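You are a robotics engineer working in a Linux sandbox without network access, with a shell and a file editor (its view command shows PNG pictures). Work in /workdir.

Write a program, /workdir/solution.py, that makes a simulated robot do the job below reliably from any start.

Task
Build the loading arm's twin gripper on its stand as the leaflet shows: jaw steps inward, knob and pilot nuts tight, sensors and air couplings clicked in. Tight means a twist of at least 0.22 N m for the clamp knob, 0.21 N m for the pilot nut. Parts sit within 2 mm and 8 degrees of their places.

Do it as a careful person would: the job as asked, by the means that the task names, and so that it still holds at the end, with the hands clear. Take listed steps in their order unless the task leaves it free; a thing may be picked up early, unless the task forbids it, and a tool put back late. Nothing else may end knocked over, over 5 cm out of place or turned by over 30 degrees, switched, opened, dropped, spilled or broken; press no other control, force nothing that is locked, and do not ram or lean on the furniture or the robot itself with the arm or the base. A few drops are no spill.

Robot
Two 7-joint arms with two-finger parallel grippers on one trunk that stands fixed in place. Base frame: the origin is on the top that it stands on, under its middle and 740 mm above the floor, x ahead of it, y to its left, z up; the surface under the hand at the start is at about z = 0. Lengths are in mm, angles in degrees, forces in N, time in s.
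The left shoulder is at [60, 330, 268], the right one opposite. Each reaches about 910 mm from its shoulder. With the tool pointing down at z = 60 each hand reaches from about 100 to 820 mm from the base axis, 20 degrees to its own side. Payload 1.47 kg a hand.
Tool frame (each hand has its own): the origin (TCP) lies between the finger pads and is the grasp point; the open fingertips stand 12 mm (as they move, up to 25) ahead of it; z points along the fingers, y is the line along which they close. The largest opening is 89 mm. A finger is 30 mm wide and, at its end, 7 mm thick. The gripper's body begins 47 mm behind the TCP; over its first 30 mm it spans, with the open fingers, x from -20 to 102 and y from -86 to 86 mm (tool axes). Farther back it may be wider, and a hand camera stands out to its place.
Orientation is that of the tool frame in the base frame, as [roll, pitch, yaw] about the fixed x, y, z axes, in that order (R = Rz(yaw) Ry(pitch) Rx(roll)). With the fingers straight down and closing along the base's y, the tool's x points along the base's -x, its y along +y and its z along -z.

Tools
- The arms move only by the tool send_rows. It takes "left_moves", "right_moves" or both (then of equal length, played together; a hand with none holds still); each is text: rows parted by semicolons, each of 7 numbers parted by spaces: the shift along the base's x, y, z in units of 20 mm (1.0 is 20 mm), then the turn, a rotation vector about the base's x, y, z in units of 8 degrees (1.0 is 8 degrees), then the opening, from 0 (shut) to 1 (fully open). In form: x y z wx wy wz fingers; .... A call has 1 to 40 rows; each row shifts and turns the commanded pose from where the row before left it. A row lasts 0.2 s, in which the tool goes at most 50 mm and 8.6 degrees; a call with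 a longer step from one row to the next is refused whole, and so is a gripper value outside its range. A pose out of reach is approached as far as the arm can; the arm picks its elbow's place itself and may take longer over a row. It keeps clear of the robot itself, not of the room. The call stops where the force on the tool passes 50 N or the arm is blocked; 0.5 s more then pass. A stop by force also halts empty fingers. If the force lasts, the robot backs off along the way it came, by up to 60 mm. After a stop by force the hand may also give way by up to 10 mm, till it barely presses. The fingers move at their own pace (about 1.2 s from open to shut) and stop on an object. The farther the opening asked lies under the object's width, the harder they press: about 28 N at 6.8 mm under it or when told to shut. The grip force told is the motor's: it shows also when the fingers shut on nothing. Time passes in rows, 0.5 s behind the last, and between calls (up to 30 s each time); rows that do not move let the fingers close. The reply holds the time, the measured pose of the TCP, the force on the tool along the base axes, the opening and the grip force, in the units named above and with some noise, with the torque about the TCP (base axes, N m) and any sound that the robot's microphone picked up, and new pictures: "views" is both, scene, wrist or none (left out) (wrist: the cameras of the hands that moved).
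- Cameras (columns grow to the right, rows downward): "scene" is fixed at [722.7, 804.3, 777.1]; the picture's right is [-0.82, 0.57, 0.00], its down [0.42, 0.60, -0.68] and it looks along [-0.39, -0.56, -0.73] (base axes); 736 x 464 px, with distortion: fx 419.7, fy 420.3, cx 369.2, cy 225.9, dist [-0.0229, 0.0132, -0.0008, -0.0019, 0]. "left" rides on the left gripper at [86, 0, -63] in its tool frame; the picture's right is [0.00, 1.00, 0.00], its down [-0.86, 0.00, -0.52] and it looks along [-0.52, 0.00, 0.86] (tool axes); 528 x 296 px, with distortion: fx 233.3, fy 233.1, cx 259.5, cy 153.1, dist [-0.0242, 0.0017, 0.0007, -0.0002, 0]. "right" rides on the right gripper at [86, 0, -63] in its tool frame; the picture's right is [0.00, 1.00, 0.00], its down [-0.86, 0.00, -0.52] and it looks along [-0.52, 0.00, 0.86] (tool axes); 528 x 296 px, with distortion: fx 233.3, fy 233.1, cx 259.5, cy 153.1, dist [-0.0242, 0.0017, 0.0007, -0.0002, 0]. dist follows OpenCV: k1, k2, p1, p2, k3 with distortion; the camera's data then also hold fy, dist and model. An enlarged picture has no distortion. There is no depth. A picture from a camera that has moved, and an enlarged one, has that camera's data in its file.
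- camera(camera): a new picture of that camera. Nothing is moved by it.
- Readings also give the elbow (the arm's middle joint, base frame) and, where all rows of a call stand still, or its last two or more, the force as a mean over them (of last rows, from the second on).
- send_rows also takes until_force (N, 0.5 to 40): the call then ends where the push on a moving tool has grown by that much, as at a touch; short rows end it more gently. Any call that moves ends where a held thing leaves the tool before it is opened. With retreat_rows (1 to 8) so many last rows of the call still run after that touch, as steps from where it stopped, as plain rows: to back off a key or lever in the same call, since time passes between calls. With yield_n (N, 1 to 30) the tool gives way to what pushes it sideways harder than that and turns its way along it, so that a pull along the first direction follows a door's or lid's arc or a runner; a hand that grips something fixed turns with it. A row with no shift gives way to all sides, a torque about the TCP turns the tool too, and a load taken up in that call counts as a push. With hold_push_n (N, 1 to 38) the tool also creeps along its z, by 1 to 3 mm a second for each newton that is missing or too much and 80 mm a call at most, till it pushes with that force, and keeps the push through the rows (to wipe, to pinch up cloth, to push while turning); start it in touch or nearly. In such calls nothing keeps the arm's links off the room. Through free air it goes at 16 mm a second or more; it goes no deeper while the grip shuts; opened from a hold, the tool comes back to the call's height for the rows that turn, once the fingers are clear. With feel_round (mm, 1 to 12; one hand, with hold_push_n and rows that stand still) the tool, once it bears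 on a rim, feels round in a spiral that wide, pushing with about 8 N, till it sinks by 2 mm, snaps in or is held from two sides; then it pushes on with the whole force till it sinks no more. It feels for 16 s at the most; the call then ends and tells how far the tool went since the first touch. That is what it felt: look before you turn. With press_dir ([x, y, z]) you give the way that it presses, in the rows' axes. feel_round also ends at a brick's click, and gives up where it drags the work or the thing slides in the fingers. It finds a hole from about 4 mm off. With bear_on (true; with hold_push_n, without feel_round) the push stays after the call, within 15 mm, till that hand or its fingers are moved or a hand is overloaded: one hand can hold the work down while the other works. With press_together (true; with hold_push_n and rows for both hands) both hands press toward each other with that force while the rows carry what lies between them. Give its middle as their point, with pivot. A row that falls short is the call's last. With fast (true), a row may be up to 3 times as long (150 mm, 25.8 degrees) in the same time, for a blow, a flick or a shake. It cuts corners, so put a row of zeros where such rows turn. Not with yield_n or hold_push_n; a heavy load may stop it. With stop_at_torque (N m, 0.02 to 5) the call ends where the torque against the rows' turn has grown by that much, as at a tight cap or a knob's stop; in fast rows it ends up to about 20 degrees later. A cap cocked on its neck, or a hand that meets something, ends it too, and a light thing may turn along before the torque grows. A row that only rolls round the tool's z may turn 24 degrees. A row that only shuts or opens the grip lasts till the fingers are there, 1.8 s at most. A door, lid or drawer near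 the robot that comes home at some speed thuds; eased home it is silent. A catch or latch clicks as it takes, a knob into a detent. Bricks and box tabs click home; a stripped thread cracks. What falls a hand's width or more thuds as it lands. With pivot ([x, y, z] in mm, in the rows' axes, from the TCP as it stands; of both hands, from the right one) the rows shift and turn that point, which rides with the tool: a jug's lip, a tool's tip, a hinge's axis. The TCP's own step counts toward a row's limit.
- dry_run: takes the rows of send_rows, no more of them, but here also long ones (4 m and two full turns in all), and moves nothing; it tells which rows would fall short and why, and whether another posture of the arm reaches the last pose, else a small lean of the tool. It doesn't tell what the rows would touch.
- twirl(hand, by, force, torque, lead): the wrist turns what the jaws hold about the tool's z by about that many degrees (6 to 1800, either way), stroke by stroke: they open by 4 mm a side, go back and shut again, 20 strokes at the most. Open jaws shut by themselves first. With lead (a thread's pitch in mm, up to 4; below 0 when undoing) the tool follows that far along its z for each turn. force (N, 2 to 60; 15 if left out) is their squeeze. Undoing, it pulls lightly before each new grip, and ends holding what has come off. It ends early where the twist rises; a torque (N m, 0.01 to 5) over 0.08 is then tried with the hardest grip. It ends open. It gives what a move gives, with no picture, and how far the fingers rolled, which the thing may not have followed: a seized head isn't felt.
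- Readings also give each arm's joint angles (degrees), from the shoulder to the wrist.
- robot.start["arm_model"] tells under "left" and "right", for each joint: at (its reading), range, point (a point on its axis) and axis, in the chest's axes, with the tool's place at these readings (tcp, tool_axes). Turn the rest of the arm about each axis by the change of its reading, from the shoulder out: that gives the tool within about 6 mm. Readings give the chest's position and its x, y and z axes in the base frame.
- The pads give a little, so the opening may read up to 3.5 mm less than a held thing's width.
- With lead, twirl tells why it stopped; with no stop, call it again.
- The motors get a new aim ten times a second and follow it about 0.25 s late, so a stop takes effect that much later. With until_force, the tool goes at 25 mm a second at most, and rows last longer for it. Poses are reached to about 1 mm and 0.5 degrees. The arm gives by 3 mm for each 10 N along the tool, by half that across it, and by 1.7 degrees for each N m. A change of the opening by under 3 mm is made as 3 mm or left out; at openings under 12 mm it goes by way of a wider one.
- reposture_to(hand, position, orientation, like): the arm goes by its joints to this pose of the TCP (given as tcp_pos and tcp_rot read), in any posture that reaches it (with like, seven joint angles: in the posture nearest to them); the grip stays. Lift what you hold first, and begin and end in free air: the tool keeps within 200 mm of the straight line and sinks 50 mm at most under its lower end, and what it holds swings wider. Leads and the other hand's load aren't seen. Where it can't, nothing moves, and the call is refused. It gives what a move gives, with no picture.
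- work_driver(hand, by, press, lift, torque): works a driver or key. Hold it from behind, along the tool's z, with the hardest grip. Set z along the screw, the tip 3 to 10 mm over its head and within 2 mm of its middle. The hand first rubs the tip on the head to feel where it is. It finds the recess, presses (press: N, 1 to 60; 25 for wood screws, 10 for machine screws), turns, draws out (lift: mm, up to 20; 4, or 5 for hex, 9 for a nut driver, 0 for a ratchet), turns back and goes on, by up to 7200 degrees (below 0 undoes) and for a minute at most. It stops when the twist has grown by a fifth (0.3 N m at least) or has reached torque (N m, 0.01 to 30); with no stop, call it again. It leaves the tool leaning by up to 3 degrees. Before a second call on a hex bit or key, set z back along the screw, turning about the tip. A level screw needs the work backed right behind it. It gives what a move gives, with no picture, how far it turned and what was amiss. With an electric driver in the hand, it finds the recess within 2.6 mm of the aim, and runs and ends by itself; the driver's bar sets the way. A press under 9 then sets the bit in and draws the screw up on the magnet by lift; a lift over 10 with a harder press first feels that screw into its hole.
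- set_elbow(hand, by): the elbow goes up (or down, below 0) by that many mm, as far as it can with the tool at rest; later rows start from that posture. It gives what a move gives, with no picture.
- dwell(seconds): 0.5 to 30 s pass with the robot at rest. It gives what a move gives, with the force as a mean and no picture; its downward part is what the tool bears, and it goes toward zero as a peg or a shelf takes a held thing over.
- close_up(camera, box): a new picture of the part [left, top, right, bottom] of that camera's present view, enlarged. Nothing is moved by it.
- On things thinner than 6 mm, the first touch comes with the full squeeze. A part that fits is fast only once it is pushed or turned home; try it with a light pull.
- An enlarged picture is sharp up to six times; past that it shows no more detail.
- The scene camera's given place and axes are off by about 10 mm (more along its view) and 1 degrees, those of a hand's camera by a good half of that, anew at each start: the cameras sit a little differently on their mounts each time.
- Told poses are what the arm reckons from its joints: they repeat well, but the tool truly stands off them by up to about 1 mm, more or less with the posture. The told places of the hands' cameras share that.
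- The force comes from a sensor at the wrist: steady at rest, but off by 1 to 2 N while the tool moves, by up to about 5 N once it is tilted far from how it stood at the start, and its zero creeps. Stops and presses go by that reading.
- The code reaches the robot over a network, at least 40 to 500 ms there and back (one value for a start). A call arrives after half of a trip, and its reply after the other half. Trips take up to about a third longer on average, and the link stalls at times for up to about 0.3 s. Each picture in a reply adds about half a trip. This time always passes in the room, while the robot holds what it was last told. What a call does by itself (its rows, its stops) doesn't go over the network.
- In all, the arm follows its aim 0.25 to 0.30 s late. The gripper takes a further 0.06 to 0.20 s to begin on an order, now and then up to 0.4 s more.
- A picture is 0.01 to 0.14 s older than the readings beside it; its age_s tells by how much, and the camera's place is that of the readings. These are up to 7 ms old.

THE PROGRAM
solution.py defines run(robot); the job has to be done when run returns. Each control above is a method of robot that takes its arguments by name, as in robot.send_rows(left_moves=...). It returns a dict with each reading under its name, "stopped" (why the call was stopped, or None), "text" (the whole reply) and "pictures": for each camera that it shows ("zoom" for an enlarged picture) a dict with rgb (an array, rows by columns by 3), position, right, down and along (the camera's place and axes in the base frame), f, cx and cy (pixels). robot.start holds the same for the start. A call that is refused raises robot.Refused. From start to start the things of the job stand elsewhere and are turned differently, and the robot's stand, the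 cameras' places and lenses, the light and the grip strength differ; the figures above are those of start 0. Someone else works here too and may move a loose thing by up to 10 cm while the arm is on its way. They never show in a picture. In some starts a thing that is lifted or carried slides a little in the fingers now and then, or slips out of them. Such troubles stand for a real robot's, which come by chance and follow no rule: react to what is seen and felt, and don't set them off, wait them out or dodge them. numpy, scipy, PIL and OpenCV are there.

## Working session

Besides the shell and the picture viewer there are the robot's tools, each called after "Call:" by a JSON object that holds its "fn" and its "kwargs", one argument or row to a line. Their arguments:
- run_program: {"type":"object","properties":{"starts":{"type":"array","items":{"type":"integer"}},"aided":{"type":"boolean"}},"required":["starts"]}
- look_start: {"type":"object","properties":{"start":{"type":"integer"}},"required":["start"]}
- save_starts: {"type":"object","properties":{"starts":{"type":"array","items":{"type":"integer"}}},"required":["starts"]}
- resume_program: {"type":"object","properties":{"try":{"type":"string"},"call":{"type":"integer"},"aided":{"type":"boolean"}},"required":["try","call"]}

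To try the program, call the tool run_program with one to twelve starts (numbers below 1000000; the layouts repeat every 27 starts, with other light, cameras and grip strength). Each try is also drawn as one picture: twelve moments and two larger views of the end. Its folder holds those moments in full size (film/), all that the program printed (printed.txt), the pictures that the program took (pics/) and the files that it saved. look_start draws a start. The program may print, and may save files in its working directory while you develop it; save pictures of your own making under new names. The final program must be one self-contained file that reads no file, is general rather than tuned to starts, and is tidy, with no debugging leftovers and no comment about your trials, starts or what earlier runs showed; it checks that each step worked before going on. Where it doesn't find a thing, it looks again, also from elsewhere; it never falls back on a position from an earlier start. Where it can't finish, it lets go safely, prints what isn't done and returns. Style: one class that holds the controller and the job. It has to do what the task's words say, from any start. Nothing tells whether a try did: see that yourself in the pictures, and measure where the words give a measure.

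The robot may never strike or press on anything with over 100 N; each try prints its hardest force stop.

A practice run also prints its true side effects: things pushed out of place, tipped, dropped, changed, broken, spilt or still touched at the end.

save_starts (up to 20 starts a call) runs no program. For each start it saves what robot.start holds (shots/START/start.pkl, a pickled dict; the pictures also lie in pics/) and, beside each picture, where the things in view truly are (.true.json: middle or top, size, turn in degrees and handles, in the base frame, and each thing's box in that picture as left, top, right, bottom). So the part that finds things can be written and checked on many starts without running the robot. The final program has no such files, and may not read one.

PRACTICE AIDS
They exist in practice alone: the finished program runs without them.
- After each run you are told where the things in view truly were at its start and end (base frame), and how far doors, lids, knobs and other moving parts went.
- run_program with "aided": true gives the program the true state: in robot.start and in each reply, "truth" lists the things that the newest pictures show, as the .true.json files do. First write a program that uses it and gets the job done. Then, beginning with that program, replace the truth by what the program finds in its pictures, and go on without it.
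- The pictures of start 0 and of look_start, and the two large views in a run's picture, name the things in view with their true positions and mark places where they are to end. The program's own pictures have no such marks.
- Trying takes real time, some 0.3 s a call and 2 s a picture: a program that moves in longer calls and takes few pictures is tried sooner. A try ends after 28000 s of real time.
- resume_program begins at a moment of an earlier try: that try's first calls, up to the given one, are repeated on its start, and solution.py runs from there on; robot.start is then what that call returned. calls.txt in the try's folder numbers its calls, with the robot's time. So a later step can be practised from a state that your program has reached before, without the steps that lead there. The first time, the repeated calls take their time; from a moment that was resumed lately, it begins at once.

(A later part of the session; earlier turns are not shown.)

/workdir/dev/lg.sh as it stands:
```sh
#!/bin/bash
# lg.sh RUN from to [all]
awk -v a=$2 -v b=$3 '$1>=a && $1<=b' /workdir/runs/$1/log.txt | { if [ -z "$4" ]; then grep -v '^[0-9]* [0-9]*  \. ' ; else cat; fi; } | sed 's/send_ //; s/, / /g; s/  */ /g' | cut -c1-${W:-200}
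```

```bash
cd /workdir; W=210 dev/lg.sh 020_start71 478 502 all; echo;  W=210 dev/lg.sh 020_start65 626 650 all
```

```text
478 1520 HELD [-0.1 0. -0.1] [-0. -0. 0.] 0.59
478 1520 STAND [1.26 0.25 0.51] 0.06
479 1523 . 2 [241. 162.7 87.5] F [-0.2 -0.4 -0.6] w 13.7 J3 -3 J7 -43 E7 
479 1523 SEAT [240.8 162.6 70.7] lean 29
480 1525 . 13 {'until_force': 8} [240.7 162.2 80.8] F [-0.4 -0.3 -0.1] w 13.7 J3 -3 J7 -42 E5 ['stopped in row 7 (left hand): force']
481 1542 . 3 {'hold_push_n': 12 'feel_round': 3} [240.2 161. 72.5] F [-2.4 -4.6 8.2] w 12.7 J3 0 J7 -37 E0 ['the left tool went since the first touch: [-0.4 -1.0 -5.9]']
482 1544 . 4 [240.5 161.3 71.6] F [-1.7 -2.2 16.6] w 12.7 J3 0 J7 -37 E0 
483 1545 . 4 [240.8 161.4 70.3] F [-1.6 -0.3 23.5] w 12.7 J3 0 J7 -36 E0 
484 1547 . 4 [240.7 161.3 67.9] F [-0.9 0.3 26.1] w 12.7 J3 0 J7 -35 E1 
485 1548 . 4 [240.6 161.3 67.7] F [-2.3 4.3 37.4] w 12.7 J3 0 J7 -35 E0 
486 1550 . 4 [240.3 161.3 67.5] F [-1.2 4.4 45.1] w 12.7 J3 0 J7 -35 E1 
487 1552 . 1 [239.8 161.1 67.8] F [-0.2 -1.0 0.0] w 19.7 J3 0 J7 -35 E1 
488 1553 . 1 [240.7 162.5 67.3] F [2.2 -5.4 15.8] w 20.9 J3 -1 J7 -42 E2 
489 1554 . 1 [240.3 162.2 67. ] F [0.3 -5.8 16.3] w 12.7 J3 -1 J7 -42 E2 
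490 1556 . 4 [240.3 162.2 66.9] F [-3.3 -3.3 27.1] w 12.7 J3 -1 J7 -42 E2 
491 1558 . 4 [240.2 162. 66.8] F [-1.6 1.7 40.1] w 12.7 J3 -1 J7 -41 E2 
492 1559 . 4 [239.8 162. 67. ] F [-0.6 -0.1 1.4] w 12.7 J3 -1 J7 -41 E1 ['stopped in row 3 (left hand): the force on the tool passed its limit at 52 N (the readings are from after the stop); the commanded pose 
493 1560 . 1 [239.4 161.8 66.6] F [-1.7 -0.6 1.8] w 19.7 J3 0 J7 -41 E0 
494 1561 . 1 [240.8 163.5 75.5] F [-0.2 -0.4 -0.7] w 19.7 J3 0 J7 -42 E1 
495 1562 . 1 [240.8 163. 75.7] F [-0.2 -0.6 -0.6] w 13.7 J3 0 J7 -42 E1 
496 1564 . 9 {'until_force': 6} [241.1 163.2 75.8] F [-0.1 0.0 -0.6] w 13.7 J3 -1 J7 -42 E1 ['stopped in row 3 (left hand): force']
497 1565 . 1 [241.1 163.1 75.7] F [-0.1 -0.5 -0.8] w 22.8 J3 0 J7 -42 E0 
498 1566 . 4 [240.9 162.4 117.9] F [-0.4 -0.4 -0.7] w 22.8 J3 0 J7 -48 E1 
498 1566 STEP 18 sensor real 3392 cpu 217
500 1572 . 13 [105.2 -87.6 89.8] F [-0.2 -0.1 -0.7] w 88.8 J3 9 J7 -16 E2 
501 1572 INSPECT sensor[447 74 8] y35 t93 e0.77 c0.84 <T 204 t93> -> sensor[447 74 8] y31 t93 e0.40 c0.79 <T 204 t93>
501 1572 GRASP left sensor move cost 117 lean 3 open 23 w13 [105.6 -88.3 28. ]
502 1575 . 5 [105.6 -88.4 82.4] F [-0.2 0.0 -0.5] w 23.3 J3 9 J7 -20 E2 

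626 2045 HELD [-0.3 0. -0.2] [-0. -0. -0.] 0.60
626 2045 STAND [-0.01 -0.01 1. ] 0.05
627 2048 . 2 [290.2 67.9 87. ] F [-0.3 0.8 0.5] w 12.8 J3 -11 J7 -1 E19 
627 2048 SEAT [290.9 68.1 71.4] lean 39
628 2051 . 12 {'until_force': 8} [290.7 68. 79.5] F [-0.5 0.5 0.9] w 12.8 J3 -11 J7 -1 E19 ['stopped in row 8 (left hand): force']
629 2054 . 3 {'hold_push_n': 12 'feel_round': 3} [290.2 68.1 70.9] F [-0.5 1.3 1.6] w 12.8 J3 -11 J7 -1 E20 ['the left tool went since the first touch: [-0.6 0.4 -8.5]' 'heard: snap' 'stopped in row 3 (left han
630 2056 . 4 [290.3 68. 70.8] F [-2.0 2.6 10.0] w 12.8 J3 -11 J7 -1 E20 
631 2058 . 4 [290.4 68. 70.6] F [-3.4 4.0 20.9] w 12.8 J3 -10 J7 -1 E20 
632 2060 . 4 [290.8 67.8 69.3] F [-2.3 3.1 24.6] w 12.8 J3 -10 J7 -1 E20 
633 2061 . 4 [290.9 67.9 66.3] F [-1.0 2.2 25.0] w 12.8 J3 -10 J7 -1 E20 
634 2063 . 4 [290.8 67.7 65.3] F [0.6 2.8 32.0] w 12.8 J3 -10 J7 -1 E20 
635 2065 . 4 [290.8 67.7 65.3] F [0.6 2.7 39.7] w 12.8 J3 -10 J7 -1 E20 
636 2067 . 1 [290.9 67.7 65.4] F [-0.1 0.3 1.3] w 18.9 J3 -10 J7 -1 E20 
637 2068 . 1 [290.2 68.3 65.5] F [5.0 -2.7 11.3] w 18.9 J3 -10 J7 -1 E18 
638 2069 . 1 [289.5 67.6 65.6] F [4.0 -4.7 10.8] w 13.1 J3 -10 J7 -1 E19 ['heard: pop']
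639 2071 . 4 [289.5 67.5 65.6] F [3.5 -3.5 19.3] w 13.1 J3 -10 J7 -1 E18 
640 2073 . 4 [289.7 67.4 65.5] F [1.9 -1.7 27.7] w 13.1 J3 -10 J7 -1 E18 
641 2074 . 4 [290. 67.3 65.3] F [0.1 -1.0 38.1] w 12.8 J3 -10 J7 -1 E19 
642 2076 . 4 [290. 67.4 65.2] F [1.5 -0.1 45.9] w 12.8 J3 -10 J7 -1 E18 ['heard: snap']
643 2078 . 1 [290. 67.3 65.3] F [-0.1 0.1 1.0] w 22.7 J3 -10 J7 -1 E18 
644 2080 . 4 [283.2 73.8 89.3] F [-0.1 0.5 0.7] w 22.7 J3 -10 J7 0 E15 
646 2085 . 15 [298.6 292.9 411.3] F [0.1 0.5 0.9] w 22.7 J3 -15 J7 19 E98 
647 2089 . 14 [239. 616.4 593.5] F [0.2 0.5 0.4] w 22.7 J3 -39 J7 22 E106 
648 2091 . set_e 1 {'by': 250} [239.4 616.4 592.7] F [-0.1 0.6 0.5] w 22.7 J3 -18 J7 7 E31 ['left OOR: row 1']
649 2095 . 14 [ 59.8 709.4 740.1] F [-0.6 -0.3 0.1] w 22.7 J3 -15 J7 25 E124 
649 2095 PRINT The twin gripper is built.
```

```bash
cd /workdir; W=200 dev/lg.sh 020_start69 668 700 all; echo;  W=230 dev/lg.sh 020_start69 700 960 | grep -v NOWAY
```

```text
668 2008 . 20 [271.3 -59.6 133. ] F [0.5 -0.5 -0.4] w 13.7 J3 29 J7 -114 E47 
669 2010 . set_e 1 {'by': 250} [271.3 -59.3 133. ] F [0.5 -0.4 -0.3] w 13.7 J3 29 J7 -114 E48 ['right OOR: row 1']
670 2014 . 18 [ 239.3 -162.5 102.3] F [0.4 -0.5 -0.6] w 13.7 J3 58 J7 -78 E171 
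671 2016 . set_e 1 {'by': 250} [ 239.4 -162.4 102.4] F [0.5 -0.5 -0.7] w 13.7 J3 24 J7 -55 E56 ['right OOR: row 1']
672 2016 HELD [ 0.1 -0.1 0.1] [ 0. -0. 0.] 0.63
672 2016 STAND [ 1.32 -1.03 0.41] 0.03
673 2018 . 2 [ 239.8 -163. 86.9] F [0.4 -0.4 -0.4] w 13.7 J3 25 J7 -53 E52 
673 2018 SEAT [ 240.5 -162.8 71.3] lean 29
674 2021 . 12 {'until_force': 8} [ 241.3 -163. 77. ] F [-0.5 -0.9 -0.3] w 12.8 J3 26 J7 -50 E48 ['stopped in row 10 (right hand): force']
675 2023 . 4 [ 241.2 -162.9 76.9] F [-1.3 -3.8 9.3] w 12.8 J3 26 J7 -50 E48 
676 2024 . 4 [ 241.1 -162.6 75.7] F [0.1 -5.5 16.1] w 12.8 J3 27 J7 -49 E48 
677 2026 . 4 [ 241.5 -162.7 74.6] F [-2.6 -5.2 22.4] w 12.8 J3 27 J7 -49 E47 
678 2028 . 4 [ 241.3 -163.1 71.9] F [-1.2 -4.0 23.1] w 12.8 J3 27 J7 -48 E47 
679 2029 . 4 [ 241.1 -163.5 68.9] F [-2.1 -3.2 24.9] w 12.8 J3 27 J7 -47 E46 
680 2031 . 4 [ 240.9 -163.2 68.4] F [-2.5 -5.2 33.5] w 12.8 J3 28 J7 -46 E46 
681 2033 . 1 [ 241. -163.3 69.5] F [0.5 -0.7 -0.6] w 19.6 J3 28 J7 -47 E46 
682 2034 . 1 [ 241. -163.6 67.4] F [0.5 -0.2 9.0] w 19.9 J3 25 J7 -50 E44 
683 2036 . 1 [ 240.7 -163.1 67.3] F [0.3 2.2 7.8] w 14.8 J3 26 J7 -50 E45 
684 2038 . 4 [ 240.6 -162.9 66.9] F [-1.8 -1.9 21.2] w 14.8 J3 26 J7 -50 E44 
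685 2039 . 4 [ 240.5 -162.7 66.8] F [-4.4 -4.1 31.5] w 14.8 J3 26 J7 -49 E44 
686 2041 . 4 [ 240.4 -162.6 66.6] F [-3.9 -4.1 40.1] w 14.8 J3 26 J7 -49 E45 
687 2042 . 4 [ 240.1 -162.2 67.6] F [-1.5 -1.2 4.0] w 14.4 J3 26 J7 -49 E46 ['stopped in row 3 (right hand): the force on the tool passed its limit at 54 N (the readings are from after the stop); the 
688 2044 . 1 [ 240. -162.2 67.6] F [0.3 -0.4 -0.3] w 19.9 J3 26 J7 -49 E46 
689 2045 . 1 [ 240.6 -163.1 75.6] F [0.5 -0.5 -0.7] w 19.9 J3 26 J7 -51 E48 
690 2046 . 1 [ 240.5 -163.2 75.6] F [0.5 -0.8 -0.5] w 13.2 J3 26 J7 -51 E48 
691 2049 . 9 {'until_force': 6} [ 240.3 -163.6 84.4] F [0.4 -0.5 -0.7] w 13.2 J3 25 J7 -53 E51 
691 2049 PRINT Setback: the coupling does not click in.
692 2051 . 7 [ 240.7 -163.5 164.7] F [0.4 -0.6 -0.6] w 13.2 J3 20 J7 -64 E69 
694 2059 . 30 [267.1 94.4 95. ] F [0.5 -0.6 -0.5] w 13.2 J3 -11 J7 -148 E24 
695 2060 . 11 {'until_force': 9} [267.1 94. 79.7] F [0.7 -0.5 0.0] w 0.0 J3 -10 J7 -149 E24 ['stopped in row 4 (right hand): the held thing left the tool; the commanded pose is now the measured one']
695 2060 LOSE ('coupling' 'slipped out of the fingers') [-327. 186. 80.]
695 2060 PRINT Setback: the coupling slipped out of the fingers.
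696 2061 . 1 [267.3 94.2 79.9] F [0.6 -0.4 -0.5] w 7.9 J3 -10 J7 -149 E24 
697 2064 . 7 [267. 94.3 164.7] F [0.6 -0.6 -0.4] w 7.9 J3 -10 J7 -141 E17 
697 2064 STEP 16 coupling real 3984 cpu 400
699 2068 . 13 [292. 137.3 245.7] F [0.4 -0.7 -0.3] w 88.8 J3 -10 J7 -29 E5 

709 2076 SEARCH right 113 from 697 cpu 2 {'rack': 1 'rest': 1 'coupling': 2 'sensor': 2}
709 2076 coupling[10 72 8] y129 t93 e0.67 c0.61; coupling[-263 316 8] y19 t93 e0.70 c0.57?
719 2092 STUDY from 709 cpu 5 coupling[-263 316 8] y19 t93 e0.70 c0.57? => coupling[10 72 8] y129 t93 e0.67 c0.61; coupling[-263 316 8] y21 t93 e0.71 c0.54
719 2092 CHOOSE cpu 16
725 2116 INSPECT coupling[-263 316 8] y21 t93 e0.71 c0.54 -> coupling[-263 316 8] y21 t93 e0.71 c0.54
725 2116 GRASP right coupling direct cost 127 lean 63 open 23 w13 [383.3 150.1 26.7]
729 2126 PRINT Setback: the coupling cannot be brought over its seat.
737 2161 STEP 16 coupling real 4105 cpu 426
740 2170 INSPECT coupling[-350 180 8] y44 t93 e0.00 c0.00 -> coupling[-351 180 8] y44 t93 e0.66 c0.62
740 2170 GRASP right coupling direct cost 103 lean 63 open 23 w13 [223.3 106.5 26.7]
749 2196 HELD SLID [2.59 5.22] [-0. -0.1 2.6] [ 0. -5.2 0. ] 0.62
749 2196 STAND [ 0.5 -0.48 0.66] 0.09
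749 2196 PRINT Setback: the coupling has slid in the fingers.
753 2209 LOSE ('coupling' 'cannot be set down as planned') [-151. 5. 145.]
753 2209 PRINT Setback: the coupling cannot be set down as planned.
755 2212 STEP 16 coupling real 4166 cpu 436
759 2220 STAND [-0.56 0.37 0.08] 0.06
759 2220 CHECK coupling None
759 2220 REGAIN False
774 2240 SEARCH right 112 from 759 cpu 9 {'rack': 1 'rest': 1 'coupling': 4 'sensor': 2}
774 2240 coupling[10 72 8] y129 t93 e0.67 c0.61; coupling[-64 160 8] y44 t0 e0.00 c0.00?; coupling[-147 -3 48] y44 t0 e0.00 c0.00?; coupling[-136 -1 78] y44 t0 e0.00 c0.00?
786 2268 STUDY from 774 cpu 3 coupling[-64 160 8] y44 t0 e0.00 c0.00? => coupling[10 72 8] y129 t93 e0.67 c0.61; coupling[-147 -3 48] y44 t0 e0.00 c0.00?; coupling[-136 -1 78] y44 t0 e0.00 c0.00?
799 2292 STUDY from 786 cpu 2 coupling[-147 -3 48] y44 t0 e0.00 c0.00? => coupling[10 72 8] y129 t93 e0.67 c0.61; coupling[-136 -1 78] y44 t0 e0.00 c0.00?
809 2307 STUDY from 799 cpu 4 coupling[-136 -1 78] y44 t0 e0.00 c0.00? => coupling[10 72 8] y129 t93 e0.67 c0.61
809 2307 CHOOSE cpu 25
813 2323 INSPECT coupling[10 72 8] y129 t93 e0.67 c0.61 -> coupling[10 72 8] y129 t93 e0.62 c0.69
813 2323 GRASP right coupling move cost 199 lean 6 open 26 w16 [ 427.6 -204.7 28.1]
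827 2361 INSPECT coupling[-290 120 8] y14 t93 e0.00 c0.00 -> coupling[-291 121 8] y15 t93 e0.68 c0.54
827 2361 GRASP right coupling direct cost 108 lean 63 open 23 w13 [227.3 33.7 26.7]
835 2382 HELD [-0.2 -0.1 -0.1] [ 0. -0. 0.] 0.56
835 2382 STAND [ 0.51 -0.55 0.6 ] 0.07
836 2385 SEAT [ 264. -159.3 70.2] lean 29
839 2422 PRINT Setback: the coupling does not find its socket.
847 2445 STEP 16 coupling real 4577 cpu 473
850 2450 INSPECT coupling[-291 121 8] y15 t93 e0.00 c0.00 -> coupling[-291 121 8] y15 t93 e0.65 c0.59
850 2450 GRASP right coupling direct cost 126 lean 63 open 23 w13 [226.7 34. 26.7]
854 2460 LOSE ('coupling' 'slipped out of the fingers') [-314. 115. 52.]
854 2460 PRINT Setback: the coupling slipped out of the fingers.
856 2464 STEP 16 coupling real 4596 cpu 478
869 2478 SEARCH right 113 from 856 cpu 5 {'rack': 1 'rest': 1 'coupling': 3 'sensor': 2}
869 2478 coupling[-292 121 8] y15 t93 e0.73 c0.37?; coupling[-169 -39 8] y-148 t93 e0.68 c0.21?; coupling[-51 162 8] y-167 t93 e0.38 c0.74?
881 2505 STUDY from 869 cpu 4 coupling[-292 121 8] y15 t93 e0.73 c0.37? => coupling[-169 -39 8] y-148 t93 e0.68 c0.21?; coupling[-51 162 8] y-167 t93 e0.38 c0.74?; coupling[-292 120 8] y15 t93 e0.69 c0.45
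892 2526 STUDY from 881 cpu 6 coupling[-169 -39 8] y-148 t93 e0.68 c0.21? => coupling[-51 162 8] y-167 t93 e0.38 c0.74?; coupling[-292 120 8] y15 t93 e0.69 c0.45; coupling[-169 -40 8] y-147 t93 e0.70 c0.42
892 2526 CHOOSE cpu 27
918 2584 CAL left [2.7 8.1 4.1] [ 367.5 -268.5 -0.3] -44.91
923 2603 INSPECT coupling[-169 -40 8] y-147 t93 e0.70 c0.42 -> coupling[-169 -40 8] y-147 t93 e0.73 c0.76
923 2603 GRASP left coupling move cost 204 lean 3 open 26 w16 [ 205.7 -174.4 28. ]
942 2658 INSPECT coupling[-200 150 8] y-15 t93 e0.00 c0.00 -> coupling[-200 150 8] y-15 t93 e0.68 c0.63
942 2658 GRASP right coupling direct cost 144 lean 63 open 23 w13 [320.2 -1.3 26.7]
952 2684 HELD [ 0. -0. 0.] [-0. 0. 0.] 0.62
952 2684 STAND [ 1.32 -1.02 0.4 ] 0.06
953 2687 SEAT [ 240.6 -163.1 71. ] lean 30
960 2700 STEP 17 coupling real 4933 cpu 521
```

```bash
cd /workdir; grep -n "^49[0-9] " runs/020_start71/log.txt | grep -i heard | cut -c1-600; cat mk.sh build.py; ls runs/020_start70/*.pk | tr '\n' ' '; grep -c . runs/020_start70/calls.txt; grep -h "heard" runs/020_*/log.txt | grep -o "heard: [a-z ,]*" | sort | uniq -c
```

```text
#!/bin/bash
# [DROP=p] [LIMIT=s] mk.sh [STOP] [RESUME]
cd /workdir; sed -e "s#^STOP=99#STOP=${1:-99}#" -e "s#^RESUME=None#RESUME=${2:+'$2' or }None#" -e "s#^DROP=0#DROP=${DROP:-0}#" -e "s#^GROUPS=0#GROUPS=${GR:-0}#" -e "s#^LIMIT=9000#LIMIT=${LIMIT:-9000}#" dev/hook.py > /tmp/hook.py; ./py build.py /tmp/hook.py; cp solution.py /tmp/sol.py; ./py build.py; cp /tmp/sol.py solution.py
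import sys,glob
src=''.join(open(f).read() for f in sorted(glob.glob('/workdir/src/*.py')))
for f in sys.argv[1:]: src+='\n\n'+open(f).read()
open('/workdir/solution.py','w').write(src)
open('/workdir/lib.py','w').write(src)
compile(src,'solution.py','exec')
runs/020_start70/state144.pk runs/020_start70/state160.pk runs/020_start70/state176.pk runs/020_start70/state192.pk runs/020_start70/state208.pk runs/020_start70/state225.pk runs/020_start70/state245.pk runs/020_start70/state266.pk runs/020_start70/state286.pk runs/020_start70/state305.pk runs/020_start70/state342.pk runs/020_start70/state358.pk runs/020_start70/state375.pk runs/020_start70/state395.pk runs/020_start70/state416.pk runs/020_start70/state463.pk runs/020_start70/state485.pk runs/020_start70/state520.pk runs/020_start70/state540.pk runs/020_start70/state76.pk runs/020_start70/state96.pk 580
      1 heard: pop
     48 heard: snap
      4 heard: thud
```

```bash
cd /workdir; W=200 dev/lg.sh 020_start72 280 545 | grep -v NOWAY | cut -c1-190 | head -90
```

```text
280 726 HELD [-0.2 -0.2 -0.1] [ 0. -0. -0.] 0.48
280 726 STAND [ 0.01 -0.45 0.96] 0.35
281 728 SEAT [395.9 320.7 107.4] lean 0
290 740 STAND [ 0.13 -0.38 0.97] 0.32
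290 740 CHECK jaw 0
290 740 STEP 9 jaw real 1467 cpu 182
294 750 INSPECT jaw[247 143 14] y-73 t0 e0.73 c0.90 <T 2 t0> -> None jaw[365 -98 14] y-34 t0 e0.62 c0.85 <T 267 t0>; jaw[189 132 14] y-74 t0 e0.67 c0.95 <T 1 t0>; jaw[251 129 14] y106 t0 e0.
306 763 SEARCH left 113 from 294 cpu 8 {'rack': 1 'rest': 1 'jaw': 3 'cover': 2 'nut': 2 'coupling': 2 'sensor': 2}
306 763 jaw[365 -98 14] y-34 t0 e0.62 c0.85 <T 1 t0>; jaw[189 132 14] y-74 t0 e0.67 c0.95 <T 1 t0>; jaw[251 129 14] y106 t0 e0.49 c0.80 <T 13 t0>
310 775 INSPECT jaw[251 129 14] y106 t0 e0.49 c0.80 <T 13 t0> -> None jaw[365 -98 14] y-34 t0 e0.62 c0.85 <T 267 t0>; jaw[190 131 14] y-75 t0 e0.78 c0.92 <T 1 t0>; jaw[247 141 14] y-71 t0 e0
325 794 SEARCH left 113 from 310 cpu 11 {'rack': 1 'rest': 1 'jaw': 3 'cover': 2 'nut': 2 'coupling': 2 'sensor': 2}
325 794 jaw[190 131 14] y-75 t0 e0.78 c0.92 <T 1 t0>; jaw[247 141 14] y-71 t0 e0.80 c0.98 <T 1 t0>; jaw[366 -97 14] y-35 t0 e0.80 c0.88 <T 1 t0>
325 794 CHOOSE cpu 13
328 811 INSPECT jaw[247 141 14] y-71 t0 e0.80 c0.98 <T 1 t0> -> None jaw[366 -97 14] y-35 t0 e0.80 c0.88 <T 266 t0>; jaw[250 129 14] y106 t0 e0.44 c0.80 <T 13 t0>; jaw[189 132 14] y-74 t0 e0
341 824 SEARCH left 113 from 328 cpu 7 {'rack': 1 'rest': 1 'jaw': 3 'cover': 2 'nut': 2 'coupling': 2 'sensor': 2}
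341 824 jaw[366 -97 14] y-35 t0 e0.80 c0.88 <T 266 t0>; jaw[250 129 14] y106 t0 e0.44 c0.80 <T 13 t0>; jaw[189 132 14] y-74 t0 e0.67 c0.95 <T 1 t0>
344 834 INSPECT jaw[250 129 14] y106 t0 e0.44 c0.80 <T 13 t0> -> jaw[247 140 14] y-71 t0 e0.79 c0.98 <T 1 t0>
347 839 INSPECT jaw[190 130 14] y-75 t0 e0.77 c0.91 <T 1 t0> -> jaw[190 131 14] y-75 t0 e0.86 c0.97 <T 1 t0>
347 839 GRASP left jaw direct cost 36 lean 0 open 22 w12 [328.3 41.8 40.4]
355 860 HELD [-0.3 -0. -0.2] [ 0. -0. -0.] 0.54
355 860 STAND [-0.09 -0.58 0.63] 0.15
356 862 SEAT [324.7 192. 106.6] lean 0
361 869 STAND [ 0.2 -0.62 0.6 ] 0.07
361 869 CHECK jaw 0
361 869 STEP 10 jaw real 1714 cpu 233
367 885 INSPECT jaw[247 141 14] y-70 t0 e0.77 c0.95 <T 1 t0> -> jaw[255 138 14] y-161 t0 e0.40 c0.83 <T 8 t0>
372 898 INSPECT jaw[255 138 14] y-161 t0 e0.40 c0.83 <T 8 t0> -> jaw[247 142 14] y-71 t0 e0.74 c0.95 <T 1 t0>
377 909 INSPECT jaw[247 142 14] y-71 t0 e0.74 c0.95 <T 1 t0> -> jaw[249 134 14] y114 t0 e0.36 c0.79 <T 7 t0>
380 915 INSPECT jaw[249 134 14] y114 t0 e0.36 c0.79 <T 7 t0> -> jaw[251 129 14] y114 t0 e0.45 c0.86 <T 12 t0>
380 915 GRASP left jaw direct cost 33 lean 0 open 22 w12 [290.7 -2.7 40.9]
388 937 HELD SLID [5.16 0.25] [ 0. -0.2 5.2] [ 0. -0.2 -0. ] 0.41
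388 937 STAND [0.01 0.47 0.55] 0.14
388 937 PRINT Setback: the jaw has slid in the fingers.
396 959 STEP 10 jaw real 1830 cpu 250
399 963 INSPECT jaw[251 129 14] y114 t0 e0.00 c0.00 <T 14 t0> -> jaw[250 130 14] y113 t0 e0.42 c0.86 <T 13 t0>
399 963 GRASP left jaw direct cost 39 lean 0 open 22 w12 [300.2 -6.1 40.4]
407 984 HELD SLID [7.65 7.45] [ 0. -0. 7.7] [-0. 7.4 0. ] 0.47
407 984 STAND [-0.02 0.49 0.48] 0.12
407 984 PRINT Setback: the jaw has slid in the fingers.
415 1008 STEP 10 jaw real 1895 cpu 256
418 1010 INSPECT jaw[250 130 14] y113 t0 e0.00 c0.00 <T 22 t0> -> None jaw[366 -97 14] y-35 t0 e0.80 c0.88 <T 276 t0>; jaw[241 151 14] y-63 t0 e0.67 c0.99 <T 2 t0>
431 1025 SEARCH left 113 from 418 cpu 8 {'rack': 1 'rest': 1 'jaw': 2 'cover': 2 'nut': 2 'coupling': 2 'sensor': 2}
431 1025 jaw[366 -97 14] y-35 t0 e0.80 c0.88 <T 276 t0>; jaw[241 151 14] y-63 t0 e0.67 c0.99 <T 2 t0>; nut[300 161 11] y134 t0 e0.59 c0.83? <T 1 t0>
431 1025 CHOOSE cpu 10
434 1037 INSPECT jaw[241 151 14] y-63 t0 e0.67 c0.99 <T 2 t0> -> None jaw[366 -97 14] y-35 t0 e0.80 c0.88 <T 276 t0>; jaw[247 139 14] y109 t0 e0.38 c0.71 <T 12 t0>
447 1052 SEARCH left 113 from 434 cpu 7 {'rack': 1 'rest': 1 'jaw': 2 'cover': 2 'nut': 2 'coupling': 2 'sensor': 2}
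447 1052 jaw[247 139 14] y109 t0 e0.38 c0.71 <T 12 t0>; jaw[367 -98 14] y-32 t0 e0.71 c0.88 <T 278 t0>; nut[300 161 11] y134 t0 e0.53 c0.84? <T 1 t0>
451 1066 INSPECT jaw[247 139 14] y109 t0 e0.38 c0.71 <T 12 t0> -> None jaw[367 -98 14] y-32 t0 e0.71 c0.88 <T 278 t0>; jaw[241 151 14] y-63 t0 e0.66 c0.98 <T 2 t0>
463 1075 SEARCH left 113 from 451 cpu 8 {'rack': 1 'rest': 1 'jaw': 2 'cover': 2 'nut': 2 'coupling': 2 'sensor': 2}
463 1075 jaw[241 151 14] y-63 t0 e0.66 c0.98 <T 2 t0>; nut[300 161 11] y134 t0 e0.51 c0.81? <T 1 t0>; jaw[366 -99 14] y-33 t0 e0.74 c0.89 <T 1 t0>
467 1089 INSPECT jaw[241 151 14] y-63 t0 e0.66 c0.98 <T 2 t0> -> None jaw[366 -99 14] y-33 t0 e0.74 c0.89 <T 278 t0>; jaw[247 139 14] y108 t0 e0.39 c0.77 <T 12 t0>
482 1106 SEARCH left 113 from 467 cpu 8 {'rack': 1 'rest': 1 'jaw': 2 'cover': 2 'nut': 2 'coupling': 2 'sensor': 2}
482 1106 jaw[247 139 14] y108 t0 e0.39 c0.77 <T 12 t0>; nut[300 161 11] y134 t0 e0.62 c0.83? <T 1 t0>; jaw[367 -99 14] y-32 t0 e0.73 c0.90 <T 2 t0>
486 1120 INSPECT jaw[247 139 14] y108 t0 e0.39 c0.77 <T 12 t0> -> None jaw[367 -99 14] y-32 t0 e0.73 c0.90 <T 279 t0>; jaw[241 151 14] y-63 t0 e0.66 c0.98 <T 2 t0>; nut[300 162 11] y134 t0 e
502 1139 SEARCH left 113 from 486 cpu 5 {'rack': 1 'rest': 1 'jaw': 2 'cover': 2 'nut': 3 'coupling': 2 'sensor': 2}
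502 1139 jaw[367 -99 14] y-32 t0 e0.73 c0.90 <T 279 t0>; jaw[241 151 14] y-63 t0 e0.66 c0.98 <T 2 t0>; nut[300 162 11] y134 t0 e0.58 c-0.09? <T 2 t0>; nut[161 28 14] y1 t90 e0.48 c0.45? <T 1
508 1153 INSPECT jaw[241 151 14] y-63 t0 e0.66 c0.98 <T 2 t0> -> None jaw[367 -99 14] y-32 t0 e0.73 c0.90 <T 279 t0>; nut[161 28 14] y1 t90 e0.48 c0.45? <T 192 t0>; jaw[247 139 14] y116 t0 e
523 1166 SEARCH left 113 from 508 cpu 7 {'rack': 1 'rest': 1 'jaw': 2 'cover': 2 'nut': 2 'coupling': 2 'sensor': 2}
523 1166 jaw[367 -99 14] y-32 t0 e0.73 c0.90 <T 279 t0>; jaw[247 139 14] y116 t0 e0.46 c0.67 <T 12 t0>; nut[301 162 11] y134 t0 e0.54 c0.73? <T 1 t0>
527 1181 INSPECT jaw[247 139 14] y116 t0 e0.46 c0.67 <T 12 t0> -> jaw[247 139 14] y108 t0 e0.39 c0.69 <T 12 t0>
527 1181 GRASP left jaw direct cost 43 lean 0 open 22 w12 [300.1 -7.2 40.9]
535 1204 HELD SLID [4.68 0.29] [ 0. -0.1 4.7] [ 0. -0.3 0. ] 0.34
535 1204 STAND [-0.04 0.32 0.49] 0.1
535 1204 PRINT Setback: the jaw has slid in the fingers.
543 1226 STEP 10 jaw real 2212 cpu 326
```

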